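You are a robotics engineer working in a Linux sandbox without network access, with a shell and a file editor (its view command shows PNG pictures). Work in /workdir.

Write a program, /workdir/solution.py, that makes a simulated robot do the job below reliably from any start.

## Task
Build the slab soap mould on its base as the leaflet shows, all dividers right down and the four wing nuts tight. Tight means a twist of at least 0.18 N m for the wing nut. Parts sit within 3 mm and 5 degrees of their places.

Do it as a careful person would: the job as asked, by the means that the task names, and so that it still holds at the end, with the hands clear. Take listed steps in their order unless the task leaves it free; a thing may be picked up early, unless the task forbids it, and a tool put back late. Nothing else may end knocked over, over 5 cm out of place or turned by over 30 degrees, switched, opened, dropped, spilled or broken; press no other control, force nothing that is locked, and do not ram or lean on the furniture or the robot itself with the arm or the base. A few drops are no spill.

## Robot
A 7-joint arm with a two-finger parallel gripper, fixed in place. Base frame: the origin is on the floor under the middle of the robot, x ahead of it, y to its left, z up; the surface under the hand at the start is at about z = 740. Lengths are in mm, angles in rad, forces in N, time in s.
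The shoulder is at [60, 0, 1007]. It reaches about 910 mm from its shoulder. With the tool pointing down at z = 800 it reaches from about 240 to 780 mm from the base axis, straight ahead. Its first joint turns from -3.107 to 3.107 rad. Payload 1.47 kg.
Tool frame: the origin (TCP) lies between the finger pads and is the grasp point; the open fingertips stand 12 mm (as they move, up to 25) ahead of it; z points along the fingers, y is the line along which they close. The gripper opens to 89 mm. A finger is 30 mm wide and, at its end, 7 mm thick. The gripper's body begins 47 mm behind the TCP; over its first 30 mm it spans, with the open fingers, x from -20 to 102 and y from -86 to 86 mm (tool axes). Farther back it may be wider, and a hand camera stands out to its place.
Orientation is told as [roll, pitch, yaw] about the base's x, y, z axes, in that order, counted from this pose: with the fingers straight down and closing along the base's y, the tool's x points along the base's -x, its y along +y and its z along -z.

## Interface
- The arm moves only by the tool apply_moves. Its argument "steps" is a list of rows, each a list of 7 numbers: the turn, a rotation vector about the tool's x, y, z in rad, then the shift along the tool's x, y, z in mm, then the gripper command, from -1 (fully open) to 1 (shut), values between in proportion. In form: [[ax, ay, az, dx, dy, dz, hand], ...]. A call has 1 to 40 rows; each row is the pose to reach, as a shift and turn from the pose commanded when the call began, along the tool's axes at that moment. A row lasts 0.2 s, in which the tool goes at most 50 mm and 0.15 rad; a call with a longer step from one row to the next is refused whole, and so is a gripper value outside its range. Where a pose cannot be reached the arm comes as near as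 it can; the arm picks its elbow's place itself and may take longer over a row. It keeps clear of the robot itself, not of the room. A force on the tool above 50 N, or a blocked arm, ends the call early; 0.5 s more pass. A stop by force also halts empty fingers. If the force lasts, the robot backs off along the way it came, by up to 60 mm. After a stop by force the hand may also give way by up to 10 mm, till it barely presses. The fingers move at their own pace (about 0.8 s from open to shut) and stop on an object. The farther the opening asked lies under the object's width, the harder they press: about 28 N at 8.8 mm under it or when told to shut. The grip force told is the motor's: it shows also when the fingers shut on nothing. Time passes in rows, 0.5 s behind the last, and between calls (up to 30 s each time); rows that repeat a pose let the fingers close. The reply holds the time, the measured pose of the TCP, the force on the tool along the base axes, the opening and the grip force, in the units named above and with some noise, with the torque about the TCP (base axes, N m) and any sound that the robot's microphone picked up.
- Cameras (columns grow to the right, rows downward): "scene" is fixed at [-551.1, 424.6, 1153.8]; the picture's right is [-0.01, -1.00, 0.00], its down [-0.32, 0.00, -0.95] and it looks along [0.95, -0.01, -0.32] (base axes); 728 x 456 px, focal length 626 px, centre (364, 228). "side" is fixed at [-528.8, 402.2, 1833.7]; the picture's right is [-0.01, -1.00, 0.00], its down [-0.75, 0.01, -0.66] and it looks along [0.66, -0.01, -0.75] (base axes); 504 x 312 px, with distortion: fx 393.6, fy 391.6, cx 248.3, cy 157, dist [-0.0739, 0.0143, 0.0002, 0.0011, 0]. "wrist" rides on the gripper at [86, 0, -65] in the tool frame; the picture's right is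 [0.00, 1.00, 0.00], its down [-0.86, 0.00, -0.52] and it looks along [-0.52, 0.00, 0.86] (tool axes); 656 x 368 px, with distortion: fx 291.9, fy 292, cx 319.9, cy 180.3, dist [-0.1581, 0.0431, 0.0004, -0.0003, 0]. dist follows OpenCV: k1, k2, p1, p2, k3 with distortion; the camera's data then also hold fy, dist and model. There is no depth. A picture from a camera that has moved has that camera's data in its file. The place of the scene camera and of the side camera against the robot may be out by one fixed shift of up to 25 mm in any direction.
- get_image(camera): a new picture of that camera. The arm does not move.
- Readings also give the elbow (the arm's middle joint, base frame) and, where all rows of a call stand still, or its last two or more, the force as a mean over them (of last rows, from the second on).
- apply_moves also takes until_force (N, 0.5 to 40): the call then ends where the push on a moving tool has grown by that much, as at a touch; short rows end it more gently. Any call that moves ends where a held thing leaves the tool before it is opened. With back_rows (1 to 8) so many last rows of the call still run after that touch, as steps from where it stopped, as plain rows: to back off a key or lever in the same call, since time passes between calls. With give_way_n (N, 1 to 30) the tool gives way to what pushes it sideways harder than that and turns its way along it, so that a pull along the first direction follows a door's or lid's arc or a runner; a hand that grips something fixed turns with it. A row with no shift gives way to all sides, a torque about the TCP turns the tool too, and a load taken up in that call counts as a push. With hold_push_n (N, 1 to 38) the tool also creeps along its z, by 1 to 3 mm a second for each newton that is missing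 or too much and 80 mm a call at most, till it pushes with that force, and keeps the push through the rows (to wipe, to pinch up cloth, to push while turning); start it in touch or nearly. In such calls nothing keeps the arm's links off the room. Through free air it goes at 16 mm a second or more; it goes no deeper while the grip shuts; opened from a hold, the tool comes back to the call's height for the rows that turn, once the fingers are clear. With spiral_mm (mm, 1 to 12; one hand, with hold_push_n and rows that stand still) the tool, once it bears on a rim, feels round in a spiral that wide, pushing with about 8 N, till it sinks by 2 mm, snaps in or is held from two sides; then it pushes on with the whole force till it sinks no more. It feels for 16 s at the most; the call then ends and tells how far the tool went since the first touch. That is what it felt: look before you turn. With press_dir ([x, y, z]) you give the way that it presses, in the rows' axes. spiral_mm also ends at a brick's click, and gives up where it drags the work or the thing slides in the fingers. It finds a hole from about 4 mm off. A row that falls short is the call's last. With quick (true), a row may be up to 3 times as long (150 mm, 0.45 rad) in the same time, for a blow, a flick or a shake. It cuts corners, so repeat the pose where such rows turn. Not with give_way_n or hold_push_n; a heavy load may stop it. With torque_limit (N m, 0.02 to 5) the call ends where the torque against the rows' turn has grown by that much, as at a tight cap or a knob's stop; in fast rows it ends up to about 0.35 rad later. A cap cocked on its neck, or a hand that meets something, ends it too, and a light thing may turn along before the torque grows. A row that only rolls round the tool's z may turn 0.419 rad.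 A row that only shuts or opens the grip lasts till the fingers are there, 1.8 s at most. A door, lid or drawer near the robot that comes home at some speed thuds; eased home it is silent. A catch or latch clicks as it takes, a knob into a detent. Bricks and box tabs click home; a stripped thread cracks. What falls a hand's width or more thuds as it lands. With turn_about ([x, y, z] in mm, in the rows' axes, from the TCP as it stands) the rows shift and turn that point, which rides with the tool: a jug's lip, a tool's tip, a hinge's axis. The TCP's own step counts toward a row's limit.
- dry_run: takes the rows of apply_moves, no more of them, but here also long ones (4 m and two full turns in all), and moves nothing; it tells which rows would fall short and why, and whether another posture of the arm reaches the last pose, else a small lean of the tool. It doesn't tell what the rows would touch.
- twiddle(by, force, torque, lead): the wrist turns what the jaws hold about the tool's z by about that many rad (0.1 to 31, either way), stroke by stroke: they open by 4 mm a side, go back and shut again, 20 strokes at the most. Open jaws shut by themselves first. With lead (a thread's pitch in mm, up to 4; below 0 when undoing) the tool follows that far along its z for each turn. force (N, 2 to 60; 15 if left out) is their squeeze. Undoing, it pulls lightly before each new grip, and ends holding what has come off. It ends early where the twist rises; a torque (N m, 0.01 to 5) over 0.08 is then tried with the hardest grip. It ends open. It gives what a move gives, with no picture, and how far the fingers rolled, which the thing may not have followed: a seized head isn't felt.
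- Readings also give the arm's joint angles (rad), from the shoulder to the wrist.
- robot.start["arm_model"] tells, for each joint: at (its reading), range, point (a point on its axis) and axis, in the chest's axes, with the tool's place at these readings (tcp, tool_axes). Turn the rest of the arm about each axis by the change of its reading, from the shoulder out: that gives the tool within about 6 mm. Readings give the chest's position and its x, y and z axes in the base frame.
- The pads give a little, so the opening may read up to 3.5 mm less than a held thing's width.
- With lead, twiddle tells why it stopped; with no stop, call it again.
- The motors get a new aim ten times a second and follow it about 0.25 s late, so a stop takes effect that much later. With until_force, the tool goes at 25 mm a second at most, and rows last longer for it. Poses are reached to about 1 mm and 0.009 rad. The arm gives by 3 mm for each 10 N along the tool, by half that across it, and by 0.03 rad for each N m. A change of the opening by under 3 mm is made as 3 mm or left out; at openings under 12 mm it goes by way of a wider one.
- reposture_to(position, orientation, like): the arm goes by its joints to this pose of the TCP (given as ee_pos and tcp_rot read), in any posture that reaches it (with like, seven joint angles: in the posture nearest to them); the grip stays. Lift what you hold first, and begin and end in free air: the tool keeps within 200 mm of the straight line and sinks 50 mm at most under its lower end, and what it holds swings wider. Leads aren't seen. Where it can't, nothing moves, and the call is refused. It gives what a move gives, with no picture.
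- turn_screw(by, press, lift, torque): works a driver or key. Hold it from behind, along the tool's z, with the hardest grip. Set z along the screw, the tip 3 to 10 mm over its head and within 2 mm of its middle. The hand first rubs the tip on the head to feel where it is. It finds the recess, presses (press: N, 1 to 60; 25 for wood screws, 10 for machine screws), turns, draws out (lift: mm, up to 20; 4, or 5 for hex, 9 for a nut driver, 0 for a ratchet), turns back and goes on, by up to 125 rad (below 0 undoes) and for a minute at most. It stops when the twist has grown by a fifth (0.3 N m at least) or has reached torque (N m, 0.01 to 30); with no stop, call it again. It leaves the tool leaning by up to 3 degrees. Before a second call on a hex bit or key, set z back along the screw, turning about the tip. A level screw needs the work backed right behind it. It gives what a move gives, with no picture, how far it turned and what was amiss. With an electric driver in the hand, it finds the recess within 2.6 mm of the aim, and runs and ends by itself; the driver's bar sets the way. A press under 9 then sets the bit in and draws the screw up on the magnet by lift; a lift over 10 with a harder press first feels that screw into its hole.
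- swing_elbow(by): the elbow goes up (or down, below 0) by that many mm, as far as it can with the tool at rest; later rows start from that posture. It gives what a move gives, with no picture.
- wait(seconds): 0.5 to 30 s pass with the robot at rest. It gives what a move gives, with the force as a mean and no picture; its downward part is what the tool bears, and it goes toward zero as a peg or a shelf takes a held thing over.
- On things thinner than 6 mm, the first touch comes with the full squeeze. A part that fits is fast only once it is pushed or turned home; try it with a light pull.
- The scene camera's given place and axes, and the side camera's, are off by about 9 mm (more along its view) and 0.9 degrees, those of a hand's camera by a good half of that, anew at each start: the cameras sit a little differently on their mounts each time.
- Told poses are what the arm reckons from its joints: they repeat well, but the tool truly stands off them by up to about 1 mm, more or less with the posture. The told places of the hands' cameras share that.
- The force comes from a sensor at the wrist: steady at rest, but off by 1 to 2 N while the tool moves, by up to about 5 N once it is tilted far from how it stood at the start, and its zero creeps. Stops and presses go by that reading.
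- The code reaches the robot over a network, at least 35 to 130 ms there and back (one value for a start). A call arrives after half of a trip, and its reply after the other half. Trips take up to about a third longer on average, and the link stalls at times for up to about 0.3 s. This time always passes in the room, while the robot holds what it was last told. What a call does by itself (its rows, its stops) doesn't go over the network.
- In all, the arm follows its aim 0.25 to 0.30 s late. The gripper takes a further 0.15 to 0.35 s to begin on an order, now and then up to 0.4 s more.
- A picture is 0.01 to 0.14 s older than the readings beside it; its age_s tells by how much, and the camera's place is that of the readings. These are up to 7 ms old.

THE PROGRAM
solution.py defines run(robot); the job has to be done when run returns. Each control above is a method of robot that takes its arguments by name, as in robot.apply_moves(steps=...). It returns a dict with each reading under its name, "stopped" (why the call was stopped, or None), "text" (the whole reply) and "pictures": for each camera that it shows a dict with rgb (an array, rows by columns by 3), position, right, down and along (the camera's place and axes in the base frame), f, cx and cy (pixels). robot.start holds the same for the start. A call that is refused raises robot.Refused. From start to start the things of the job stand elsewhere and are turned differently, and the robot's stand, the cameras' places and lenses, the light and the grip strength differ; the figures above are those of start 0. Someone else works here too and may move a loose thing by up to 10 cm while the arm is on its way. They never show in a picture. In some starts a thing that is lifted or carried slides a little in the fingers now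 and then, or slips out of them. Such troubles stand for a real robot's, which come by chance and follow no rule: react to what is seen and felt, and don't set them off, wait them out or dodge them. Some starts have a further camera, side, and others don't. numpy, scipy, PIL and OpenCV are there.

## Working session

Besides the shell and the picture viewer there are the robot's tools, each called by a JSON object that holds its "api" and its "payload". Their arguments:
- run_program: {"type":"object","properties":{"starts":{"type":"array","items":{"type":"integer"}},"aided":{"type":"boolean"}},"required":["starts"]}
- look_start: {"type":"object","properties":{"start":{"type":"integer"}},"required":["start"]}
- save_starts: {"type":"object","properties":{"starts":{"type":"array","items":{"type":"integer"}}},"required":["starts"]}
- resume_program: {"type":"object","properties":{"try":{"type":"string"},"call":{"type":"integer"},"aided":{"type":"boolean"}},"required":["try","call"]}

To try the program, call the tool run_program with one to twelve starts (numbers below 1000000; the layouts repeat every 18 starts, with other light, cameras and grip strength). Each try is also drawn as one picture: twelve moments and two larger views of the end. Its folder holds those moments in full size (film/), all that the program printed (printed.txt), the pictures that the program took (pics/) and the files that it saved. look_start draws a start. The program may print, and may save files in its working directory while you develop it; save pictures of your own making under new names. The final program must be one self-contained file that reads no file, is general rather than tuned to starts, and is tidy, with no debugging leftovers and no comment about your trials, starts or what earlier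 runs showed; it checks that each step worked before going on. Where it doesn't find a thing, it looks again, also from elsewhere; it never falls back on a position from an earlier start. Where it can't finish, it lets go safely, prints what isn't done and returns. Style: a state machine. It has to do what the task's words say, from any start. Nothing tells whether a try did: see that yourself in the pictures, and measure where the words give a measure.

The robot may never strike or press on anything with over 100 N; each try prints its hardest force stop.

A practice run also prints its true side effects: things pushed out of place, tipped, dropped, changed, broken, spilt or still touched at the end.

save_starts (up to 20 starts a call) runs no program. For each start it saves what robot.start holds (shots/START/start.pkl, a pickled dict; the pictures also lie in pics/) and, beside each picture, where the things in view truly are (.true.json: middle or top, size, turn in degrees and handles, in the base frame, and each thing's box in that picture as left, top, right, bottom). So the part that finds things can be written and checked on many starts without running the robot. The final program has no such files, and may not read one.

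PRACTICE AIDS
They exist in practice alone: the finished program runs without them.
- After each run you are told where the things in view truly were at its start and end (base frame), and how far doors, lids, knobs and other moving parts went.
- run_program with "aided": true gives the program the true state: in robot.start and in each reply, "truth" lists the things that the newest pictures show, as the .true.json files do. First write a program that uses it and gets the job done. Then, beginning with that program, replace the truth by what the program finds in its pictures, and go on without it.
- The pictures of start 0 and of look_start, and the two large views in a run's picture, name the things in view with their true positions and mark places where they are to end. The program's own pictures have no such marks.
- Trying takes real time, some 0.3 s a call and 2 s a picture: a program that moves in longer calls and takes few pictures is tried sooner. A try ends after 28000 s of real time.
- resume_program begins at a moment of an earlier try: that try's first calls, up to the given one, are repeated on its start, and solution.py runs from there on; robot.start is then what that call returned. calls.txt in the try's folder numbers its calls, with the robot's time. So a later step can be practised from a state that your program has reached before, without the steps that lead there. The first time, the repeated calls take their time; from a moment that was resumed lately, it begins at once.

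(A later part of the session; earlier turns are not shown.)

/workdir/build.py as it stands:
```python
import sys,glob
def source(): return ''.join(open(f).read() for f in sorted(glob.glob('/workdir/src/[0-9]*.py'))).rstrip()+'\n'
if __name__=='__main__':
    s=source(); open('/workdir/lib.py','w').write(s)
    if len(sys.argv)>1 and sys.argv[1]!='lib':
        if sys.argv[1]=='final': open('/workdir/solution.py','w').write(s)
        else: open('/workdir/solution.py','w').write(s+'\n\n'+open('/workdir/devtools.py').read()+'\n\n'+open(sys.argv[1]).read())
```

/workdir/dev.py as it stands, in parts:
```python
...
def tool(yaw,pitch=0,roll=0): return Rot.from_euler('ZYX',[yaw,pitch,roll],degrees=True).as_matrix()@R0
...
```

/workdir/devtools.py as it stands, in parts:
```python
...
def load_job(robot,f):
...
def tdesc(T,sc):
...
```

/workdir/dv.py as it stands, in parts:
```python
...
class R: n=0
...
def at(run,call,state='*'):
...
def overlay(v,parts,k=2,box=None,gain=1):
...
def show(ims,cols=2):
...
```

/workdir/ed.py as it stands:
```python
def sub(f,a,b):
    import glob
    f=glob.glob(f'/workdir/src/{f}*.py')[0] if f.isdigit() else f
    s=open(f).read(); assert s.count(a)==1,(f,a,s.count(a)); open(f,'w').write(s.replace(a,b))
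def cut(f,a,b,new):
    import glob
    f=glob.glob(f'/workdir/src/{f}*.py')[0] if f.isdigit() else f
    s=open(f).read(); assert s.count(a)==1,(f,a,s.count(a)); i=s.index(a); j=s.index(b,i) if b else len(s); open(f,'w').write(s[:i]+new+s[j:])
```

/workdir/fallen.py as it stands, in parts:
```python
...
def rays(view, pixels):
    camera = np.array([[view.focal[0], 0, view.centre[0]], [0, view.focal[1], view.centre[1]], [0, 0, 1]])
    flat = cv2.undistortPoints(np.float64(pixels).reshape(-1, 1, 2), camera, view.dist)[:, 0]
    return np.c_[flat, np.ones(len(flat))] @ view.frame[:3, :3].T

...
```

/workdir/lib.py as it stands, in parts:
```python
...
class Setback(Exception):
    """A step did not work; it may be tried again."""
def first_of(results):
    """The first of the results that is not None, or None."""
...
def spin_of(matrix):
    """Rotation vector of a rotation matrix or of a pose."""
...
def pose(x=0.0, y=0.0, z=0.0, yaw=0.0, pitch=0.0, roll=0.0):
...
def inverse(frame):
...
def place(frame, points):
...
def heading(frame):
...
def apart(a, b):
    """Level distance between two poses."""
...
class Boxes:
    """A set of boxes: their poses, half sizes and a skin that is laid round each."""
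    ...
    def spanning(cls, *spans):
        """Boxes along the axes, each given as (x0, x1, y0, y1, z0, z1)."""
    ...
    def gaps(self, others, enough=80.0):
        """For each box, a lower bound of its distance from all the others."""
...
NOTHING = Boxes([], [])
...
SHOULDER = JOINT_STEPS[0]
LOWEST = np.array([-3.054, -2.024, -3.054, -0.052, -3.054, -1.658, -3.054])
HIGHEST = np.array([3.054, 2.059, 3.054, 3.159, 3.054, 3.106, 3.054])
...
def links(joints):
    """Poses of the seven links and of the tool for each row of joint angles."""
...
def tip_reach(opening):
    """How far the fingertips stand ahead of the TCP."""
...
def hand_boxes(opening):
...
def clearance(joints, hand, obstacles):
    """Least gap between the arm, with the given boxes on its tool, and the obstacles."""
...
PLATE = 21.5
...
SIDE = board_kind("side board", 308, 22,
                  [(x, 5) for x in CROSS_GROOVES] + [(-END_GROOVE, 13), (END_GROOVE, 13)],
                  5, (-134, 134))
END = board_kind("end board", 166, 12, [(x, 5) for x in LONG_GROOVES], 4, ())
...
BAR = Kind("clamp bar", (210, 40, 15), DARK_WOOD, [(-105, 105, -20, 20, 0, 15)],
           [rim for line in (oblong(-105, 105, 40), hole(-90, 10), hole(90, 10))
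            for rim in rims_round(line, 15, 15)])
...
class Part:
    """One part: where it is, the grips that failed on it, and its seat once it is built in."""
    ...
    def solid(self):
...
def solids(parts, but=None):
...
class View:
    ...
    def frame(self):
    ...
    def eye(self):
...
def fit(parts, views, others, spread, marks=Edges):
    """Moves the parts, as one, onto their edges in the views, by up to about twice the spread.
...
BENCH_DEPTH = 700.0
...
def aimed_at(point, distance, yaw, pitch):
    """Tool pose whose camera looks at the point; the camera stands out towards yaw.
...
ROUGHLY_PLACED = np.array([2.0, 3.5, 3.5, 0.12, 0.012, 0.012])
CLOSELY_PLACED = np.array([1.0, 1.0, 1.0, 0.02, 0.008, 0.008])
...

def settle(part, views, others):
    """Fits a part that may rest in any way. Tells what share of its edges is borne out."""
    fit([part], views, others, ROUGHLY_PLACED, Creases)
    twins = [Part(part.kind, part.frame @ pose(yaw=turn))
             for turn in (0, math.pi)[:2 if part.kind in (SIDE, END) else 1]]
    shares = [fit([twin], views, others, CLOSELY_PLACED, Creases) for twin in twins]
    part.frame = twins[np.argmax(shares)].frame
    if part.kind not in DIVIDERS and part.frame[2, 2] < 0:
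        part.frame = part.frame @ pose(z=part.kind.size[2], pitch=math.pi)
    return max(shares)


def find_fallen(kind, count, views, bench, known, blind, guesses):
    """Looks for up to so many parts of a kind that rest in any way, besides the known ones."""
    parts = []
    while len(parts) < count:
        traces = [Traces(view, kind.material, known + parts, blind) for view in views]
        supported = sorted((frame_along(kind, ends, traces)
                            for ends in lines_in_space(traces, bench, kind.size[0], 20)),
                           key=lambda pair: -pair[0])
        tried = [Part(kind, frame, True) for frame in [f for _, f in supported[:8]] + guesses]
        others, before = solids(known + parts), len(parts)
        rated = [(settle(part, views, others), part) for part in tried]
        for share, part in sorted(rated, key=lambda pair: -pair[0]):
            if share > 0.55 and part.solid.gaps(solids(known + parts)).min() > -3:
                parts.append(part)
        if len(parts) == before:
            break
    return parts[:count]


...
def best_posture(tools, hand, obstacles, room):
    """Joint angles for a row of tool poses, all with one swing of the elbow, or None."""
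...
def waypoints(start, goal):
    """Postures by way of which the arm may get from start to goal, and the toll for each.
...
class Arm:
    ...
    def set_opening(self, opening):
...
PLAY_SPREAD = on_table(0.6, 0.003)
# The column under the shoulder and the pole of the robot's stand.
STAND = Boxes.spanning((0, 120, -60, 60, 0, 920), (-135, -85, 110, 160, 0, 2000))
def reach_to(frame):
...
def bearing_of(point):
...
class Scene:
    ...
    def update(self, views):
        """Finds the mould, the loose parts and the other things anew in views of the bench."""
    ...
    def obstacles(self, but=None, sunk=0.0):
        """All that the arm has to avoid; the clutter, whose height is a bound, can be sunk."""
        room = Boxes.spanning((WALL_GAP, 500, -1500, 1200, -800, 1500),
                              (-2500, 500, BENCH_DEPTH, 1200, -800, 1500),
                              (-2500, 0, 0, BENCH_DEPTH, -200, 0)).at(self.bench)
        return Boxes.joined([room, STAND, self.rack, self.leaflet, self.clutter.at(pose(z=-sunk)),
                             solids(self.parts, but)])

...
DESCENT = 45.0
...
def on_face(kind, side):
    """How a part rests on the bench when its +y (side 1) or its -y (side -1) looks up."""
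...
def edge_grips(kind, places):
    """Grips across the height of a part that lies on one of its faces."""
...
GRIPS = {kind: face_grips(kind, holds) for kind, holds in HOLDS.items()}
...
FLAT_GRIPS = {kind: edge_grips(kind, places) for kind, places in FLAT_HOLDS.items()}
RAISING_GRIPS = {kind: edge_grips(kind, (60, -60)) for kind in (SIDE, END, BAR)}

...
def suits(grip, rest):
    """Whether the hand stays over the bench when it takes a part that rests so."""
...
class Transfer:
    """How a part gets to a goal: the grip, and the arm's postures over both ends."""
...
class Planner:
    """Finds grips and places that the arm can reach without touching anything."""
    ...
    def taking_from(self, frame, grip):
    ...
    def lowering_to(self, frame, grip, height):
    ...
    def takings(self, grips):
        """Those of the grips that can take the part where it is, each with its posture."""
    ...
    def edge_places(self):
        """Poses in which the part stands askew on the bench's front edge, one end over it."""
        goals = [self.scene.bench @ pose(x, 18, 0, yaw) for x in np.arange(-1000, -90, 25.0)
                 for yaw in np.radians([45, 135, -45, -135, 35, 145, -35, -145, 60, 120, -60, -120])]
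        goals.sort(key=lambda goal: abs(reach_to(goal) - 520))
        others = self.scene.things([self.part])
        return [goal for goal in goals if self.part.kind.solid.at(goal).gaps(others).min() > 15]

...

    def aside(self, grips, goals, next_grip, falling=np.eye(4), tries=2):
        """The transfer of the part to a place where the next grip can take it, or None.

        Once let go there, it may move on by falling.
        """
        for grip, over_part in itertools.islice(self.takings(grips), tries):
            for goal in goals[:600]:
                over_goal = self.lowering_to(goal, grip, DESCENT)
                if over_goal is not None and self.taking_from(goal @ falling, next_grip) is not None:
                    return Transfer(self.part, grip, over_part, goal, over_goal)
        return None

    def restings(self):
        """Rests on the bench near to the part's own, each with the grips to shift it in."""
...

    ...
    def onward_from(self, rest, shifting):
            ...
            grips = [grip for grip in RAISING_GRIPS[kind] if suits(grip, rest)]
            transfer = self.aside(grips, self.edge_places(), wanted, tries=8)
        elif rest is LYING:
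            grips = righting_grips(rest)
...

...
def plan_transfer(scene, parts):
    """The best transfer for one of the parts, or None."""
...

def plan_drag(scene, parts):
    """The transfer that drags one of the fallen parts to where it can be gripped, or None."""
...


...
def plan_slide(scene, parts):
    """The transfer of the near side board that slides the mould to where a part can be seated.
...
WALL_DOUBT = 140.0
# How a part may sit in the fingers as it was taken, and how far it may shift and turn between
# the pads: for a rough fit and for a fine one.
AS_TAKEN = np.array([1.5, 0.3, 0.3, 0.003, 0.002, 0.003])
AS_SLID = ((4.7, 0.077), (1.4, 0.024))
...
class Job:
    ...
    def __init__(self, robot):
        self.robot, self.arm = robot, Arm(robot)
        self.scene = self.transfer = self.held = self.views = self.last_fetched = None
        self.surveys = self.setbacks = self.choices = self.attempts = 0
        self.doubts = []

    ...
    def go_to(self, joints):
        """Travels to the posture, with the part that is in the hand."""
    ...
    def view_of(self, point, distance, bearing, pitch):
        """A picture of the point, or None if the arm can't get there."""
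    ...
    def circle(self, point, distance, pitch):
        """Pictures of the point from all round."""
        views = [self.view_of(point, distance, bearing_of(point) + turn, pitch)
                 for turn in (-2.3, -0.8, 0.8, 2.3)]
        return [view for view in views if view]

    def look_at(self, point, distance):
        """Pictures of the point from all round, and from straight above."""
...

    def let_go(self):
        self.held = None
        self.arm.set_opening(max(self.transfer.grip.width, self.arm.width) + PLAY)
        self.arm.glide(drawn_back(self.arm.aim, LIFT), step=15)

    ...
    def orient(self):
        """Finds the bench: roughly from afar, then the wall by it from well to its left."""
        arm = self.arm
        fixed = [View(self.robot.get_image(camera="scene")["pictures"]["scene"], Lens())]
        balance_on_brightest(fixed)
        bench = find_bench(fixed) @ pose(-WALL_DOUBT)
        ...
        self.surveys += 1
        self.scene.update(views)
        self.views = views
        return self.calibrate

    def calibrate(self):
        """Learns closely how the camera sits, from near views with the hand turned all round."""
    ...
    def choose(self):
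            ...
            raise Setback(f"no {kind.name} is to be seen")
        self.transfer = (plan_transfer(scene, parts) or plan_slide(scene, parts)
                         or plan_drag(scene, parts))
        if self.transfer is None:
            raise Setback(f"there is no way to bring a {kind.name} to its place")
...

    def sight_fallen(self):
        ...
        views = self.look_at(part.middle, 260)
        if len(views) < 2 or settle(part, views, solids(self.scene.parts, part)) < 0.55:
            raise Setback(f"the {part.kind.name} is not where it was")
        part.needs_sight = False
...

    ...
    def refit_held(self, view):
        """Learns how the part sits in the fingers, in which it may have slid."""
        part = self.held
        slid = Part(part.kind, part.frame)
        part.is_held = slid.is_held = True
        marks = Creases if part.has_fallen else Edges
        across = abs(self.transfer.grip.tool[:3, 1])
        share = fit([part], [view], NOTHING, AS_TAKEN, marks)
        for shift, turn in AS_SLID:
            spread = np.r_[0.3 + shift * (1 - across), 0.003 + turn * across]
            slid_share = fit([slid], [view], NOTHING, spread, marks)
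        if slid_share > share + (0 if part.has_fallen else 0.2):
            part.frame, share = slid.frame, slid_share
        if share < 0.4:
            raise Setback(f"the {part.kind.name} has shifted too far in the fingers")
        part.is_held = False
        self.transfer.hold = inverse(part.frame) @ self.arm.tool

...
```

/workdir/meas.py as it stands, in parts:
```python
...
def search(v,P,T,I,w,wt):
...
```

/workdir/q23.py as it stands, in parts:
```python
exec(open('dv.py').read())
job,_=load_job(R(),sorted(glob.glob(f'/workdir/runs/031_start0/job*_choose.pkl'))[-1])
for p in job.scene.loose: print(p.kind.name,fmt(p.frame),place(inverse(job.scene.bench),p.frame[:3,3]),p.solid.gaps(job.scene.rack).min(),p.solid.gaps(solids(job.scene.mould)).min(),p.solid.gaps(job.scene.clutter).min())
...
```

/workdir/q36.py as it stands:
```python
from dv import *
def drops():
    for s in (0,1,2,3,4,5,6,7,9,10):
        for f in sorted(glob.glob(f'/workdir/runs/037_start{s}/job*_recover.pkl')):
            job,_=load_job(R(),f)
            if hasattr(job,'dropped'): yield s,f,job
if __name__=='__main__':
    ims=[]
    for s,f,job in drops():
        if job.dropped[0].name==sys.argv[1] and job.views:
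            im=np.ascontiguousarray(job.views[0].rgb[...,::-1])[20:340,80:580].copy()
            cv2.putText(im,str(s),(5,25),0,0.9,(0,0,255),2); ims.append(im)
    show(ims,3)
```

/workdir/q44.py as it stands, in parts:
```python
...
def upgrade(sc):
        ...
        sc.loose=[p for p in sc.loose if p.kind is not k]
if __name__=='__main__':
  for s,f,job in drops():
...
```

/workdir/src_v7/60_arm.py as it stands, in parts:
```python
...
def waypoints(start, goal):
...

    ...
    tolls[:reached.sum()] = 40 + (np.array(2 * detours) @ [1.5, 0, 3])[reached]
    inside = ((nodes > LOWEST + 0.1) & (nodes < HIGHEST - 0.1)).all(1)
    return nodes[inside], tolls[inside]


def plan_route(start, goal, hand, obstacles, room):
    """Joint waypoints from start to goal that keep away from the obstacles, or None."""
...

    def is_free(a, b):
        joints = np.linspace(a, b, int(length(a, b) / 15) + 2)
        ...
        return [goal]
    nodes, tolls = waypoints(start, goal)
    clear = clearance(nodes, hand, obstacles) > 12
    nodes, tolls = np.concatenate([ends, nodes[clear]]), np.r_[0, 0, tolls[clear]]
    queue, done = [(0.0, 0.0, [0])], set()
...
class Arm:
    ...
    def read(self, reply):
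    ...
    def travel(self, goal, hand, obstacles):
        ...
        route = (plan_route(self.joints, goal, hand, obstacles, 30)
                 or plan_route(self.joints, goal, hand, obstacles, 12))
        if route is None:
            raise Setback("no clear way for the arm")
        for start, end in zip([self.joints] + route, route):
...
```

```bash
cd /workdir && grep "^#194" runs/038_start2/log.txt | cut -c150-500; cat > q47.py <<'E'
from dv import *
job,_=load_job(R(),'runs/038_start2/job0199_survey.pkl'); arm,sc=job.arm,job.scene
ob=sc.obstacles(); hand=hand_boxes(arm.width)
print(arm.joints,arm.tool[:3,3],clearance(arm.joints,hand,ob), links(arm.joints)[0,[3,5],:3,3])
goal=best_posture(aimed_at(job.last_fetched,320,bearing_of(job.last_fetched),0.54),hand,ob,12)[0]; print(goal)
N,t=waypoints(arm.joints,goal); print(len(N),clearance(N,hand,ob).round())
for n in N[:14]: print(clearance(np.linspace(arm.joints,n,12),hand,ob).round())
job,_=load_job(R(),'runs/038_start4/job0181_recover.pkl'); arm,sc,T=job.arm,job.scene,job.transfer
print(arm.joints,T.over_goal,T.goal[:3,3])
job,v=at('038_start1',211,'align'); p=job.held; p.is_held=True
a=overlay(v,[p]); show([a],1)
E
python3 q47.py
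```

```text
.5   2.37 -2.4   1.86 -1.83] out of reach, approached as far as the arm can: row 4 (row 4: the arm would meet the robot's body; short by 13.0 mm and 0.0 rad) joints allow a turn about the tool's z of: [0.0, -0.175]
[ 1.85  0.82  0.5   2.39 -2.37  1.83 -1.82] [-148.   467.7  779.5] [-4.45] [[ -31.14  229.03 1173.87]
 [-172.77  221.29  852.63]]
[ 1.11  0.1   0.    2.13 -0.    0.37  0.  ]
60 [-16. -24. -25. -46. -13.  -1.  10. -26. -37. -77. -71. -88.  80.  80.  80.  80.  80.  80.  80.  80.  80.  80.  80.  80.  80. -77. -35. -58. -60. -60. -90. -90.  26.  26.  -6.  -6.  80.
  80.  80.  80.  80.  80.  80.  80.  80.  80.  80.  80.  80.  80.  80.  80.  73.  73.  73.  73.  58.  58.  58.  58.]
[ -4.  -6.  -7.  -8.  -9. -10. -11. -12. -13. -14. -15. -16.]
[ -4.  -7.  -9. -11. -13. -15. -17. -19. -20. -22. -23. -24.]
[ -4.  -8. -12. -15. -18. -21. -23. -24. -25. -26. -25. -25.]
[ -4.  -9. -14. -18. -21. -24. -25. -24. -24. -32. -40. -46.]
[ -4.  -1.  -2.  -0.   2.   2.   1.  -0.  -2.  -4.  -6. -13.]
[-4. -1. -1.  1.  3.  5.  2. -1. -3. -5. -5. -1.]
[-4. -3. -1.  2.  5.  3. -1.  8. 10.  9.  9. 10.]
[ -4.  -7.  -9. -11. -13. -15. -17. -19. -21. -23. -25. -26.]
[ -4.  -9. -12. -16. -20. -24. -27. -29. -32. -33. -34. -37.]
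[ -4. -13. -21. -28. -32. -34. -39. -53. -63. -62. -70. -77.]
[ -4. -18. -29. -30. -50. -57. -67. -76. -82. -77. -84. -71.]
[ -4. -15. -25. -35. -44. -53. -59. -62. -64. -77. -90. -88.]
[ -4. -17. -27. -36. -23. -29.  -1. -10.  41.  70.  80.  80.]
[ -4. -16. -26. -27. -31. -19.   4.   4.  39.  76.  80.  80.]
[ 1.01  0.99  0.37  0.98 -0.32  1.22 -2.66] [ 1.83  0.86  0.35  1.92 -1.36  1.92  1.26] [ 59.84 511.5  740.  ]
```

View /workdir/v/m.jpg

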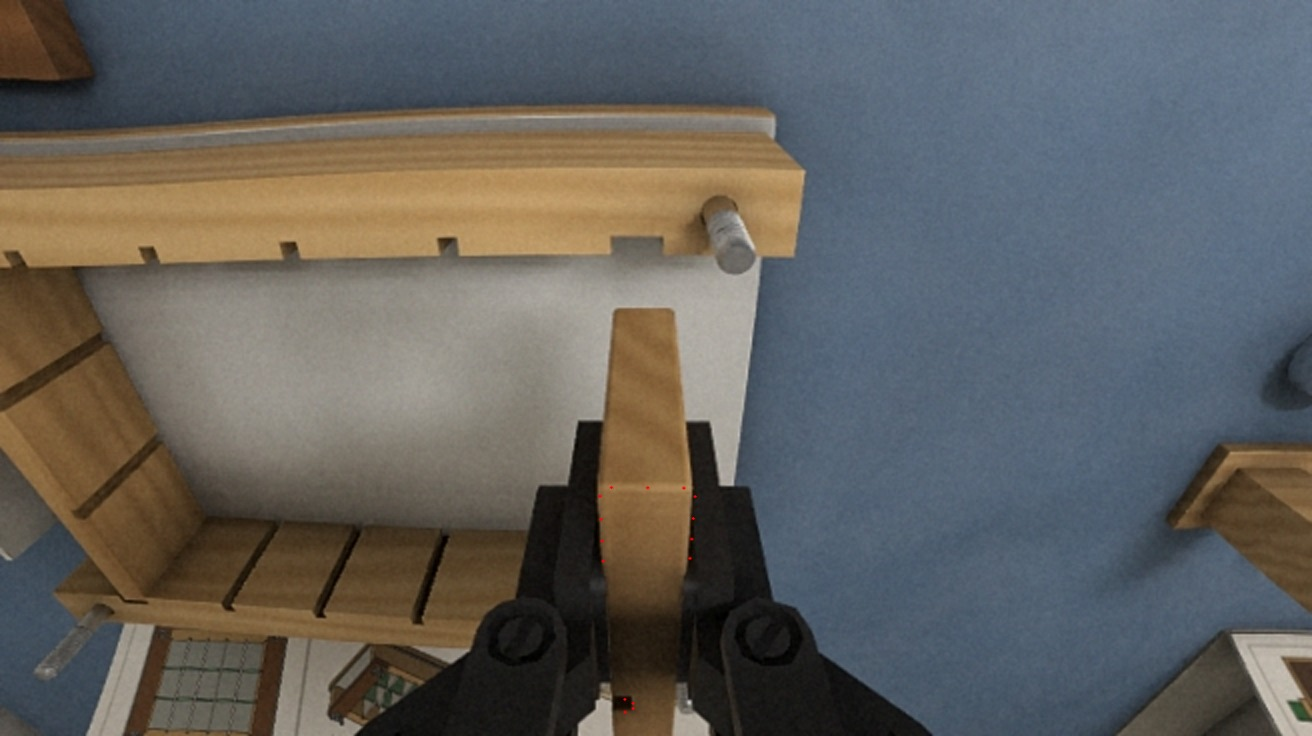

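```bash
cd /workdir && cat > e_.py <<'E'
from ed import *
cut('80','''        part = self.held
        slid = Part(part.kind, part.frame)''','''        part.is_held = False''','''        part = self.held
        slid = Part(part.kind, part.frame)
        part.is_held = slid.is_held = True
        across = abs(self.transfer.grip.tool[:3, 1])
        marks = Edges if across[1] > 0.9 else Creases
        far, slight = (np.r_[0.3 + shift * (1 - across), 0.003 + turn * across]
                       for shift, turn in AS_SLID)
        share = fit([part], [view], NOTHING, slight if part.has_fallen else AS_TAKEN, marks)
        fit([slid], [view], NOTHING, far, marks)
        slid_share = fit([slid], [view], NOTHING, slight, marks)
        if slid_share > share + 0.2:
            part.frame = slid.frame
        if max(share, slid_share) < 0.35:
            raise Setback(f"the {part.kind.name} has shifted too far in the fingers")
''')
sub('80','''# How a part may sit in the fingers as it was taken, and how far it may shift and turn between
# the pads: for a rough fit and for a fine one.
''','''# How a part may sit in the fingers as it was taken; and its shift and turn between the pads
# after a far slide and after a slight one.
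''')
sub('80','''        """Pictures of the point from all round."""
        views = [self.view_of(point, distance, bearing_of(point) + turn, pitch)
                 for turn in (-2.3, -0.8, 0.8, 2.3)]
''','''        """Pictures of the point from all round, more slanted where the reach calls for it."""
        views = [first_of(self.view_of(point, distance, bearing_of(point) + turn, pitch - slant)
                          for slant in (0, 0.25, 0.5)) for turn in (-2.3, -0.8, 0.8, 2.3)]
''')
sub('80','''        if len(views) < 2 or settle(part, views, solids(self.scene.parts, part)) < 0.55:
''','''        if len(views) > 1 and settle(part, views, solids(self.scene.parts, part)) < 0.55:
''')
sub('80','''        self.transfer = (plan_transfer(scene, parts) or plan_slide(scene, parts)
                         or plan_drag(scene, parts))
''','''        self.transfer = (plan_clearing(scene, parts) or plan_transfer(scene, parts)
                         or plan_slide(scene, parts) or plan_drag(scene, parts))
''')
sub('75','''def plan_drag(scene, parts):''','''def plan_clearing(scene, parts):
    """The transfer that takes a fallen part off the mould, to its seat if it is due, or None."""
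    space = Boxes.spanning((-158, 158, -106, 106, PLATE, 200)).at(scene.base.frame)
    strays = [part for part in scene.loose if part.has_fallen and part.solid.gaps(space).min() < 0]
    return (plan_transfer(scene, [part for part in strays if part in parts])
            or first_of(Planner(scene, part).shift() for part in strays)
            or plan_drag(scene, strays))


def plan_drag(scene, parts):''')
cut('75','    def aside(self, grips','    def restings(self):','''    def asides(self, grips, goals, next_grip, falling=np.eye(4), tries=2):
        """For the first few grips, transfers to a place where the next grip can take the part.

        Once let go there, it may move on by falling.
        """
        for grip, over_part in itertools.islice(self.takings(grips), tries):
            for goal in goals[:600]:
                over_goal = self.lowering_to(goal, grip, DESCENT)
                if over_goal is not None and all(self.taking_from(*taking) is not None for taking
                                                 in ((goal, grip), (goal @ falling, next_grip))):
                    yield Transfer(self.part, grip, over_part, goal, over_goal)
                    break

    def aside(self, *wishes):
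        return first_of(self.asides(*wishes))

''')
sub('75','''            transfer = self.aside(grips, self.edge_places(), wanted, tries=8)
''','''            transfer = min(self.asides(grips, self.edge_places(), wanted, tries=8), default=None,
                           key=lambda way: route_length(way.over_part, way.over_goal))
''')
sub('75','''        goals.sort(key=lambda goal: abs(reach_to(goal) - 520))
''','''        goals.sort(key=lambda goal: abs(reach_to(goal) - 500) + apart(goal, self.part.frame) / 4
                   + 100 * np.linalg.norm(spin_of(inverse(goal) @ self.part.frame)))
''')
sub('75','''        goals = [self.scene.bench @ pose(x, 18, 0, yaw) for x in np.arange(-1000, -90, 25.0)
                 for yaw in np.radians([45, 135, -45, -135, 35, 145, -35, -145, 60, 120, -60, -120])]
''','''        yaws = np.radians(np.outer([-1, 1], [35, 45, 60, 120, 135, 145])).ravel()
        goals = [self.scene.bench @ pose(x, 18, 0, yaw)
                 for x in np.arange(-850, -90, 25.0) for yaw in yaws]
''')
cut('60','def plan_route(start, goal, hand, obstacles, room):','''    def is_free(a, b):''','''def scattered(start, goal):
    """Postures strewn round both ends of a route, for when no orderly one leads through."""
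    offsets = np.random.default_rng(0).normal(size=(150, 7)) * [0.3, 0.3, 0.4, 0.4, 0.6, 0.5, 0.6]
    nodes = np.tile([start, (start + goal) / 2, goal], (50, 1)) + offsets - [0, 0.2, 0, 0, 0, 0, 0]
    return nodes, np.full(len(nodes), 300.0)


def route_length(a, b):
    return np.linalg.norm((a - b) * [500, 500, 200, 350, 150, 200, 110], axis=-1)


def plan_route(start, goal, hand, obstacles, room, sources=(waypoints,)):
    """Joint waypoints from start to goal that keep away from the obstacles, or None."""
    ends = np.array([start, goal])
    end_gaps = clearance(ends, hand, obstacles)

''')
s=open('src/60_arm.py').read()
import re
s=re.sub(r'(?<![_\w])length\(','route_length(',s); open('src/60_arm.py','w').write(s)
sub('60','''    inside = ((nodes > LOWEST + 0.1) & (nodes < HIGHEST - 0.1)).all(1)
    return nodes[inside], tolls[inside]
''','''    return nodes, tolls
''')
sub('60','''    nodes, tolls = waypoints(start, goal)
    clear = clearance(nodes, hand, obstacles) > 12
''','''    nodes, tolls = map(np.concatenate, zip(*(source(start, goal) for source in sources)))
    clear = ((nodes > LOWEST + 0.1) & (nodes < HIGHEST - 0.1)).all(1)
    clear &= clearance(nodes, hand, obstacles) > 12
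''')
sub('60','''                 or plan_route(self.joints, goal, hand, obstacles, 12))
''','''                 or plan_route(self.joints, goal, hand, obstacles, 12)
                 or plan_route(self.joints, goal, hand, obstacles, 8, (waypoints, scattered)))
''')
E
python3 e_.py; python3 build.py lib; cat > q47.py <<'E'
from dv import *
job,_=load_job(R(),'runs/038_start2/job0199_survey.pkl'); arm,sc=job.arm,job.scene
ob=sc.obstacles(); hand=hand_boxes(arm.width)
goal=best_posture(aimed_at(job.last_fetched,320,bearing_of(job.last_fetched),0.54),hand,ob,12)[0]
t=time.time(); print(plan_route(arm.joints,goal,hand,ob,8,(waypoints,scattered)),time.time()-t)
job,_=load_job(R(),'runs/038_start4/job0181_recover.pkl'); arm,sc,T=job.arm,job.scene,job.transfer
arm.travel=lambda goal,hand,ob: print(plan_route(arm.joints,goal,hand,ob,8,(waypoints,scattered)))
t=time.time(); job.go_to(T.over_goal); print(time.time()-t)
for f in ('038_start2/job0174_choose','038_start4/job0172_choose','038_start0/job0123_choose'):
  for f in glob.glob(f'runs/{f[:11]}job0*_choose.pkl') if 'start0' in f else [f'runs/{f}.pkl']:
    job,_=load_job(R(),f); t=time.time(); job.choose(); T=job.transfer; print(f,tdesc(T,job.scene),T.over_part,T.over_goal,round(time.time()-t))
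job,_=load_job(R(),'runs/038_start4/job0420_choose.pkl'); job.choose(); job.go_to=lambda j:print(j); job.arm.picture=lambda:1; print(job.look_at(job.transfer.part.middle,260))
E
python3 q47.py
```

```text
[array([ 1.07,  0.46,  1.24,  2.45, -1.81,  0.96, -1.85]), array([ 1.24,  0.3 ,  0.34,  1.99, -0.5 ,  0.15, -1.04]), array([ 1.11,  0.1 ,  0.  ,  2.13, -0.  ,  0.37,  0.  ])] 3.248142957687378
[array([ 1.03,  0.96,  0.37,  0.89, -0.3 ,  1.33, -2.67]), array([ 1.53,  0.47,  0.64,  1.45, -2.22,  2.24,  1.71]), array([ 1.83,  0.86,  0.35,  1.92, -1.36,  1.92,  1.26])]
5.667303800582886
runs/038_start2/job0174_choose.pkl || w=50 tips=[-40.  -9.  25.] dir=[ 0. -1. -0.] tilt 0->0 aside [-714.  185.   11.] [ 1.17  0.62  0.    1.57 -0.    0.95 -2.03] [ 1.37  0.22  0.    2.26  0.    0.66 -2.35] 3
runs/038_start4/job0172_choose.pkl || w=50 tips=[60.  6. 25.] dir=[ 0.17  0.99 -0.  ] tilt 10->90 aside [-750.   18.    0.] [ 1.22  0.78  0.    1.34 -0.07  0.85  0.41] [ 1.82  0.95  0.35  1.73 -1.26  2.01 -1.92] 2
runs/038_start0/job0053_choose.pkl || w=22 tips=[ 0.  0. 12.] dir=[ 0.  0. -1.] tilt 0->0 SEAT [1.37 0.44 0.   1.82 0.   0.87 0.61] [ 0.98 -0.01  0.    2.2  -0.    0.95 -1.58] 0
runs/038_start0/job0166_choose.pkl || w=50 tips=[60.  3. 25.] dir=[ 0.17  0.99 -0.  ] tilt 10->90 aside [-750.   18.    0.] [ 1.52  0.51 -0.35  1.76  0.33  0.76  2.67] [ 1.76  1.22  0.8   1.53 -1.36  2.43  1.34] 2
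runs/038_start0/job0118_choose.pkl || w=50 tips=[-60.   6.  25.] dir=[-0.17  0.99 -0.  ] tilt 10->90 aside [-850.   18.    0.] [ 1.19  0.36  0.    1.88 -0.04  1.07 -0.27] [ 0.99  0.91  0.8   2.43  2.76  1.34 -2.13] 2
runs/038_start0/job0149_choose.pkl || w=50 tips=[60.  3. 25.] dir=[ 0.17  0.99 -0.  ] tilt 10->90 aside [-750.   18.    0.] [ 1.52  0.5  -0.35  1.76  0.33  0.76  2.67] [ 1.76  1.22  0.8   1.53 -1.36  2.43  1.34] 2
[ 0.47  0.29  0.    1.83 -0.    0.48  0.  ]
[0.35 0.58 0.   1.24 0.13 1.23 2.14]
[ 0.59  0.58  0.    1.24 -0.13  1.23 -2.14]
[1, 1, 1]
```

```bash
cd /workdir && ls -d runs/036_* | tr '\n' ' '; cat > q48.py <<'E'
from q44 import *
def scenes(pat):
    for d in sorted(glob.glob(f'runs/{pat}'),key=lambda d:int(d.split('start')[1])):
        job,_=load_job(R(),sorted(glob.glob(d+'/job*_choose.pkl'))[0]); upgrade(job.scene); yield d.split('start')[1],job.scene
if __name__=='__main__':
 for s,sc in scenes(sys.argv[1]):
    out=[]
    for kind in (SIDE,END):
        p=[q for q in sc.loose if q.kind is kind][0]; p.has_fallen=True; P=Planner(sc,p); goals=P.edge_places(); ok=[]
        for g in [g for g in RAISING_GRIPS[kind] if abs(g.tool[0,2])<0.2 and abs((g.tool@pose(z=tip_reach(50)))[1,3])>0.3*kind.size[1]]:
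            for goal in goals:
                if P.lowering_to(goal,g,DESCENT) is not None and P.taking_from(goal,g) is not None and P.taking_from(goal,GRIPS[kind][0]) is not None: ok.append(round(place(inverse(sc.bench),goal[:3,3])[0]))
        out.append(f'{kind.name[:4]} {len(goals)} ok {len(ok)} x {sorted(set(ok))}')
    print(s,'shoulder',place(inverse(sc.bench),SHOULDER)[:2].round(),'yaw',round(np.degrees(heading(sc.bench))),out,flush=True)
E
export OMP_NUM_THREADS=1; (python3 q48.py '036_*' > o1.txt 2>&1 & python3 q48.py '038_*' > o2.txt 2>&1; wait); cat o2.txt o1.txt | cut -c1-260
```

```text
runs/036_start11 runs/036_start16 runs/036_start18 runs/036_start23 runs/036_start24 runs/036_start25 runs/036_start26 runs/036_start27 runs/036_start28 runs/036_start29 runs/036_start30 runs/036_start31 0 shoulder [-342. -244.] yaw -45 ['side 18 ok 12 x [-750, -725, -700]', 'end  52 ok 0 x []']
1 shoulder [-390. -242.] yaw -45 ['side 16 ok 10 x [-750, -600]', 'end  80 ok 0 x []']
2 shoulder [-441. -244.] yaw -45 ['side 22 ok 2 x [-750]', 'end  68 ok 0 x []']
3 shoulder [-390. -244.] yaw -45 ['side 0 ok 0 x []', 'end  46 ok 0 x []']
4 shoulder [-388. -344.] yaw -45 ['side 2 ok 4 x [-750]', 'end  30 ok 0 x []']
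5 shoulder [-382. -176.] yaw -90 ['side 0 ok 0 x []', 'end  44 ok 0 x []']
11 shoulder [-339. -298.] yaw -45 ['side 8 ok 12 x [-850, -600, -550, -525]', 'end  128 ok 0 x []']
16 shoulder [-291. -344.] yaw -45 ['side 2 ok 4 x [-750]', 'end  28 ok 0 x []']
18 shoulder [-339. -244.] yaw -45 ['side 20 ok 12 x [-750, -725, -700]', 'end  52 ok 0 x []']
23 shoulder [-382. -176.] yaw -90 ['side 0 ok 0 x []', 'end  44 ok 0 x []']
24 shoulder [-392. -344.] yaw -45 ['side 0 ok 0 x []', 'end  58 ok 0 x []']
25 shoulder [-291. -298.] yaw -45 ['side 6 ok 8 x [-825, -775, -625]', 'end  50 ok 0 x []']
26 shoulder [-288. -346.] yaw -45 ['side 24 ok 32 x [-850, -750, -725, -700, -675]', 'end  70 ok 0 x []']
27 shoulder [-392. -244.] yaw -45 ['side 56 ok 46 x [-750, -725, -700, -675, -650, -625, -600]', 'end  106 ok 0 x []']
28 shoulder [-283. -226.] yaw -90 ['side 10 ok 20 x [-750, -725, -700, -675, -600]', 'end  26 ok 0 x []']
29 shoulder [-339. -298.] yaw -45 ['side 8 ok 12 x [-850, -600, -550, -525]', 'end  126 ok 0 x []']
30 shoulder [-392. -344.] yaw -45 ['side 4 ok 6 x [-800, -700]', 'end  50 ok 0 x []']
31 shoulder [-291. -344.] yaw -45 ['side 12 ok 14 x [-775, -750, -725]', 'end  66 ok 0 x []']
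```

```bash
cd /workdir && cat > q49.py <<'E'
from q48 import *
def draw(sc,extra=()):
    im=np.full((400,640,3),255,np.uint8); B=inverse(sc.bench); px=lambda P:np.int32(np.c_[(P[:,0]+1200)/2,(450-P[:,1])/2])
    for bx,c in ((sc.clutter,(200,200,200)),(sc.leaflet,(200,220,255)),(sc.rack,(0,120,200)),(solids(sc.parts),(200,0,0)),(STAND,(0,0,0)),*extra):
        for f,h in zip(bx.frames,bx.halves):
            C=place(B@f,np.array(list(itertools.product((-1,1),repeat=3)))*h); cv2.polylines(im,[cv2.convexHull(px(C))],True,c,1)
    cv2.polylines(im,[px(np.array([[-1200,0],[0,0],[0,700]]))],False,(0,0,255),1); return im
if __name__=='__main__':
    S=dict(scenes('038_*')); show([draw(S[k]) for k in '2345'],2)
E
python3 q49.py
```

```text
(no output)
```

View /workdir/v/m.jpg

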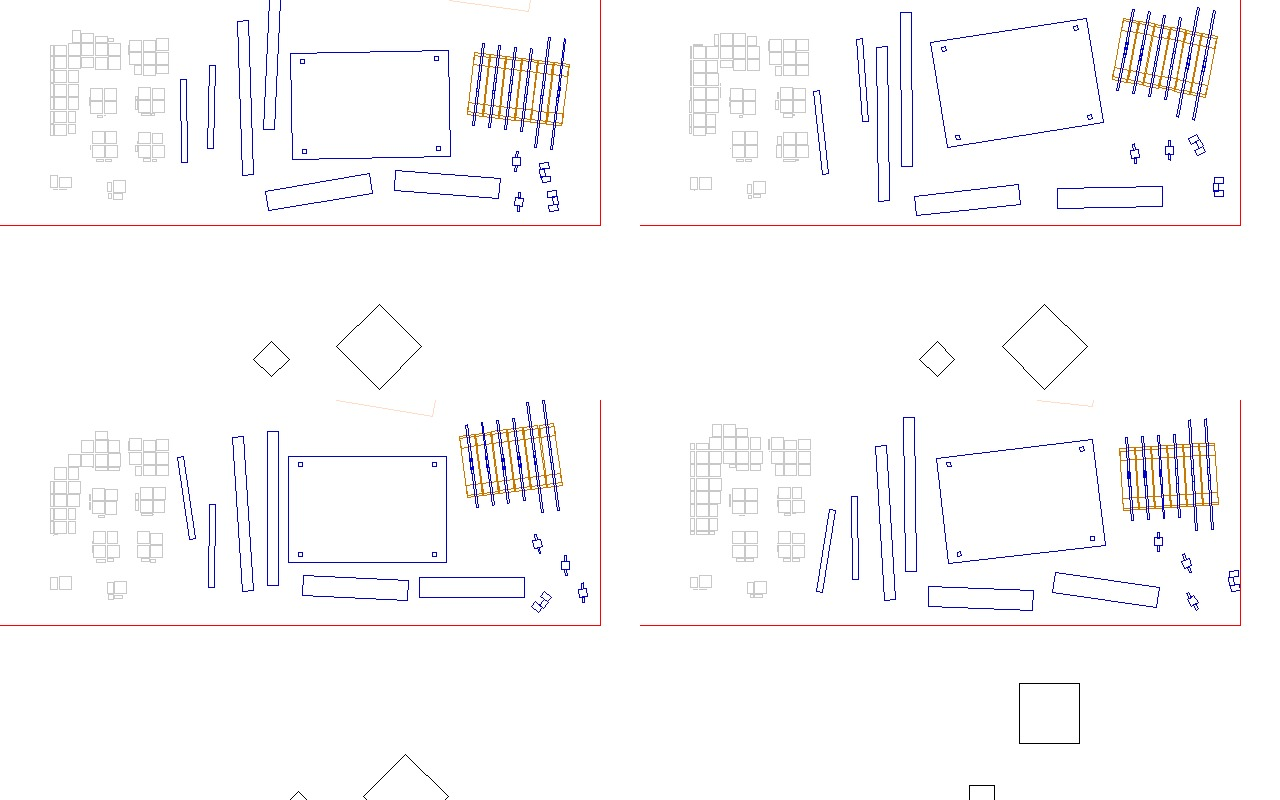

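```bash
cd /workdir && cat > e_.py <<'E'
from ed import *
sub('75','''        yaws = np.radians(np.outer([-1, 1], [35, 45, 60, 120, 135, 145])).ravel()
        goals = [self.scene.bench @ pose(x, 18, 0, yaw)
                 for x in np.arange(-850, -90, 25.0) for yaw in yaws]
''','''        goals = [self.scene.bench @ pose(x, 15, 0, flip + side * slant)
                 for x in np.arange(-900, -90, 25.0) for flip in (0, math.pi) for side in (-1, 1)
                 for slant in (0.28, 0.38, 0.52, 0.7, 1.0)]
''')
sub('75','''gaps(others).min() > 15]''','''gaps(others).min() > 9]''')
sub('75','''RAISING_GRIPS = {kind: edge_grips(kind, (60, -60)) for kind in (SIDE, END, BAR)}''','''RAISING_GRIPS = {kind: edge_grips(kind, (x, -x)) for kind, x in ((SIDE, 80), (END, 65), (BAR, 75))}''')
E
python3 e_.py; python3 build.py lib; sed -i 's/if abs(g.tool\[0,2\])<0.2 and abs((g.tool@pose(z=tip_reach(50)))\[1,3\])>0.3\*kind.size\[1\]\]/if abs(g.tool[0,2])<0.01 and g.tool[1,2]>0]/' q48.py; export OMP_NUM_THREADS=1; (python3 q48.py '036_start[13]*' > o1.txt 2>&1 & python3 q48.py '038_*' > o2.txt 2>&1; wait); cat o2.txt o1.txt | sed 's/, -/,/g' | cut -c1-230; python3 - <<'E'
from dv import *
for k in (SIDE,END,BAR): print([(tuple((g.tool@pose(z=tip_reach(g.width)))[:3,3].round()),g.tool[0,2].round(2)) for g in RAISING_GRIPS[k] if suits(g,on_face(k,1))][:40:2].__repr__().replace('np.float64',''))
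E
```

```text
0 shoulder [-342. -244.] yaw -45 ['side 102 ok 106 x [-900,875,800,775,750,725,700,675,650,600]', 'end  354 ok 128 x [-900,875,850,825,800,775,750,725,700,675,650,625,550]']
1 shoulder [-390. -242.] yaw -45 ['side 62 ok 54 x [-900,775,750,600,575,175]', 'end  230 ok 129 x [-900,875,850,825,800,775,750,650,625,600,575,300,275,250,225,200,175,150]']
2 shoulder [-441. -244.] yaw -45 ['side 74 ok 59 x [-900,875,850,825,800,775,750,725,700]', 'end  230 ok 122 x [-900,875,850,825,800,775,750,725,700,250,225]']
3 shoulder [-390. -244.] yaw -45 ['side 38 ok 46 x [-900,875,800,775,750,725,100]', 'end  148 ok 114 x [-900,875,850,825,800,775,750,725,700,425,150]']
4 shoulder [-388. -344.] yaw -45 ['side 42 ok 52 x [-900,875,825,800,775,750,725,700]', 'end  226 ok 178 x [-900,875,850,825,800,775,750,725,700,675,650,625,600,575,550]']
5 shoulder [-382. -176.] yaw -90 ['side 16 ok 22 x [-900,875,825,775,750,675]', 'end  154 ok 176 x [-900,875,850,825,800,775,750,725,700,675]']
11 shoulder [-339. -298.] yaw -45 ['side 106 ok 48 x [-900,875,775,600,575,550,150,125,100]', 'end  332 ok 194 x [-900,875,850,825,800,775,750,625,600,575,550,525,500,475,450,425,400,375,200,175,150,125]']
16 shoulder [-291. -344.] yaw -45 ['side 40 ok 50 x [-850,825,800,775,750,725,700]', 'end  188 ok 110 x [-900,875,850,825,800,775,750,725,700,675]']
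18 shoulder [-339. -244.] yaw -45 ['side 102 ok 102 x [-900,875,800,775,750,725,700,675,650]', 'end  350 ok 128 x [-900,875,850,825,800,775,750,725,700,675,650,625]']
30 shoulder [-392. -344.] yaw -45 ['side 36 ok 26 x [-800,725,700,675,650]', 'end  272 ok 212 x [-900,875,850,825,800,775,750,725,700,675,600,575,450,375,300,275,250,225,200,150,125,100]']
31 shoulder [-291. -344.] yaw -45 ['side 106 ok 142 x [-900,875,850,825,800,775,750,725,700,675,650,625,600,575,550,175]', 'end  312 ok 212 x [-900,875,850,825,800,775,750,725,700,675,650,625,550,525,500,475,425,200]']
[(((80.0), (-9.0), (25.0)), (0.0)), (((-80.0), (-9.0), (25.0)), (0.0)), (((80.0), (-6.0), (25.0)), (-0.17)), (((80.0), (-6.0), (25.0)), (0.17)), (((-80.0), (-6.0), (25.0)), (-0.17)), (((-80.0), (-6.0), (25.0)), (0.17)), (((80.0), (-3.0), (25.0)), (0.0)), (((-80.0), (-3.0), (25.0)), (0.0)), (((80.0), (-3.0), (25.0)), (-0.34)), (((80.0), (-3.0), (25.0)), (0.34)), (((-80.0), (-3.0), (25.0)), (-0.34)), (((-80.0), (-3.0), (25.0)), (0.34)), (((80.0), (-3.0), (25.0)), (-0.17)), (((80.0), (-3.0), (25.0)), (0.17)), (((-80.0), (-3.0), (25.0)), (-0.17)), (((-80.0), (-3.0), (25.0)), (0.17)), (((80.0), (-3.0), (25.0)), (-0.34)), (((80.0), (-3.0), (25.0)), (0.34)), (((-80.0), (-3.0), (25.0)), (-0.34)), (((-80.0), (-3.0), (25.0)), (0.34))]
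[(((65.0), (-4.0), (25.0)), (0.0)), (((-65.0), (-4.0), (25.0)), (0.0)), (((65.0), (-2.0), (25.0)), (0.0)), (((-65.0), (-2.0), (25.0)), (0.0)), (((65.0), (-1.0), (25.0)), (-0.17)), (((65.0), (-1.0), (25.0)), (0.17)), (((-65.0), (-1.0), (25.0)), (-0.17)), (((-65.0), (-1.0), (25.0)), (0.17)), (((65.0), (-1.0), (25.0)), (-0.17)), (((65.0), (-1.0), (25.0)), (0.17)), (((-65.0), (-1.0), (25.0)), (-0.17)), (((-65.0), (-1.0), (25.0)), (0.17)), (((65.0), (2.0), (25.0)), (-0.34)), (((65.0), (2.0), (25.0)), (0.34)), (((-65.0), (2.0), (25.0)), (-0.34)), (((-65.0), (2.0), (25.0)), (0.34)), (((65.0), (2.0), (25.0)), (-0.34)), (((65.0), (2.0), (25.0)), (0.34)), (((-65.0), (2.0), (25.0)), (-0.34)), (((-65.0), (2.0), (25.0)), (0.34))]
[(((75.0), (-18.0), (7.0)), (0.0)), (((-75.0), (-18.0), (7.0)), (0.0)), (((75.0), (-15.0), (7.0)), (-0.17)), (((75.0), (-15.0), (7.0)), (0.17)), (((-75.0), (-15.0), (7.0)), (-0.17)), (((-75.0), (-15.0), (7.0)), (0.17)), (((75.0), (-12.0), (8.0)), (-0.34)), (((75.0), (-12.0), (8.0)), (0.34)), (((-75.0), (-12.0), (8.0)), (-0.34)), (((-75.0), (-12.0), (8.0)), (0.34)), (((75.0), (0.0), (8.0)), (0.0)), (((-75.0), (0.0), (8.0)), (0.0)), (((75.0), (0.0), (8.0)), (-0.17)), (((75.0), (0.0), (8.0)), (0.17)), (((-75.0), (0.0), (8.0)), (-0.17)), (((-75.0), (0.0), (8.0)), (0.17)), (((75.0), (0.0), (8.0)), (-0.34)), (((75.0), (0.0), (8.0)), (0.34)), (((-75.0), (0.0), (8.0)), (-0.34)), (((-75.0), (0.0), (8.0)), (0.34))]
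```

```bash
cd /workdir && cat > e_.py <<'E'
from ed import *
sub('70','''(-2500, 0, 0, BENCH_DEPTH, -200, 0)''','''(-2500, 0, -3, BENCH_DEPTH, -200, 0)''')
cut('57','def settle(part, views, others):','def find_fallen(','''def turn_right_way_up(part, earlier):
    """Tells top from bottom of a board or bar, which look alike, by a pose that it had before."""
    likeness = part.frame[:3, 0] @ earlier[:3, 0] + 2 * part.frame[2, 2]
    if part.kind in (SIDE, END, BAR) and likeness < 0:
        part.frame = part.frame @ pose(z=part.kind.size[2], pitch=math.pi)


def settle(part, views, others):
    """Fits a part that may rest in any way. Tells what share of its edges is borne out."""
    earlier = part.frame
    fit([part], views, others, ROUGHLY_PLACED, Creases)
    twins = [Part(part.kind, part.frame @ pose(yaw=turn))
             for turn in (0, math.pi)[:2 if part.kind in (SIDE, END) else 1]]
    shares = [fit([twin], views, others, CLOSELY_PLACED, Creases) for twin in twins]
    part.frame = twins[np.argmax(shares)].frame
    turn_right_way_up(part, earlier)
    return max(shares)


''')
sub('80','''        self.scene = self.transfer = self.held = self.views = self.last_fetched = None
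''','''        self.scene = self.transfer = self.held = self.views = self.last_fetched = None
        self.last_held = np.eye(4)
''')
sub('80','''    def let_go(self):
        self.held = None
''','''    def note_released(self):
        if self.held:
            self.held, self.last_held = None, self.arm.tool @ inverse(self.transfer.hold)

    def let_go(self):
        self.note_released()
''')
sub('80','''        arm = self.arm
        self.held = None
        arm.set_opening(min(''','''        arm = self.arm
        self.note_released()
        arm.set_opening(min(''')
sub('80','''        self.scene.update(views)
        return self.choose
''','''        self.scene.update(views)
        for part in self.scene.loose:
            turn_right_way_up(part, self.last_held)
        return self.choose
''')
E
python3 e_.py; python3 build.py lib; cat > q50.py <<'E'
import glob,re,numpy as np
n=0
for f in sorted(glob.glob('runs/0[23]*/log.txt')):
    if f[5:8] in('037','038'): continue
    L=open(f).read().split('\n'); n+=1
    for i,l in enumerate(L):
        if l.startswith('== '): cur=l.split()[1:5]
        if l.startswith('#') and 'left the tool' in l:
            p=re.search(r'p=\[(.*?)\]',l).group(1); T=next((x for x in L[i:i+8] if x.startswith('TRUTH')),None)
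            if not T: print(f[5:-8],cur,p,'no truth'); continue
            T=eval(T[6:]); b=T[0]; kind=' '.join(cur[2:]); p=np.array(eval(p)); a=np.radians(b[2]); Rm=np.array([[np.cos(a),np.sin(a)],[-np.sin(a),np.cos(a)]])
            loc=lambda c:(Rm@(np.array(c[:2])-b[1][:2])).round().astype(int).tolist()+[int(c[2]-740)]
            ts=sorted((t for t in T if t[0]==kind),key=lambda t:np.linalg.norm(np.array(t[1][:2])-p[:2]))
            print(f[5:-8],cur[1],kind,'at',loc(p),'->',[(loc(t[1]),t[3]) for t in ts[:1]])
print(n)
E
python3 q50.py
```

```text
029_start4 grasp end board at [-313, -73, 99] -> [([-310, -75, 25], 0)]
029_start4 ['847', 'run_down', 'wing', 'nut'] 553.8, 408.6, 877.1 no truth
031_start0 carry wing nut at [258, -162, 112] -> [([134, -89, 97], 0)]
033_start5 carry cross divider at [-22, -1, 158] -> [([2, 2, 108], 33)]
033_start5 grasp cross divider at [285, 14, 130] -> [([283, 15, 39], 4)]
033_start6 grasp side board at [-211, -16, 95] -> [([-212, -16, 25], 0)]
033_start6 carry end board at [-287, -70, 223] -> [([-297, -52, 25], 0)]
033_start6 grasp cross divider at [285, -16, 135] -> [([289, -12, 39], 8)]
033_start7 grasp long divider at [366, -60, 124] -> [([365, -61, 39], 0)]
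033_start7 grasp wing nut at [280, -286, 88] -> [([297, -312, 6], 119)]
033_start8 grasp cross divider at [290, 41, 129] -> [([289, 43, 39], 0)]
035_start17 grasp wing nut at [-437, 156, 91] -> [([-134, 90, 97], 0)]
035_start18 carry wing nut at [275, -195, 100] -> [([133, -91, 97], 0)]
035_start18 carry wing nut at [248, -177, 88] -> [([133, -91, 97], 0)]
036_start18 grasp wing nut at [275, -195, 98] -> [([294, -240, 6], 119)]
036_start18 carry wing nut at [225, -250, 197] -> [([134, -89, 97], 0)]
036_start23 carry wing nut at [221, -133, 100] -> [([134, -91, 97], 0)]
036_start23 carry wing nut at [288, -121, 141] -> [([287, -85, 6], 119)]
036_start25 grasp clamp bar at [-68, -180, 74] -> [([-91, -171, 7], 0)]
036_start25 grasp clamp bar at [-68, -179, 90] -> [([-90, -177, 7], 0)]
036_start26 carry wing nut at [286, -108, 117] -> [([300, -113, 10], 0)]
036_start29 carry wing nut at [265, -132, 193] -> [([133, -90, 97], 0)]
48
```

```bash
cd /workdir && python3 build.py x_g.py; python3 - <<'E'
from ed import *
sub('sg.py',"if l.startswith('   FOUND'): l=re.sub(r\"'\\w+ ?': 0,? ?\",'',l)","""if l.startswith('   FOUND'): l=re.sub(r"'\\w+ ?': 0,? ?",'',l); l=re.sub(r"\\[[-\\d. ]*\\] yaw \\S+ | \\| err [^']*",'',l)
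        if l.startswith(('   SEEN','   REFIT')):
            e=re.search(r'tilt (\\d+) \\| err \\[(.*)\\] tilt (\\d+)',l)
            if e and max(abs(float(x)) for x in e[2].split())<2.5 and abs(int(e[1])-int(e[3]))<3: continue
        if 'PLAN w=4 ' in l.replace('|| ','PLAN ') and 'SEAT' in l and re.search(r'tilt \\d->',l): continue""")
E
```

```text
(no output)
```

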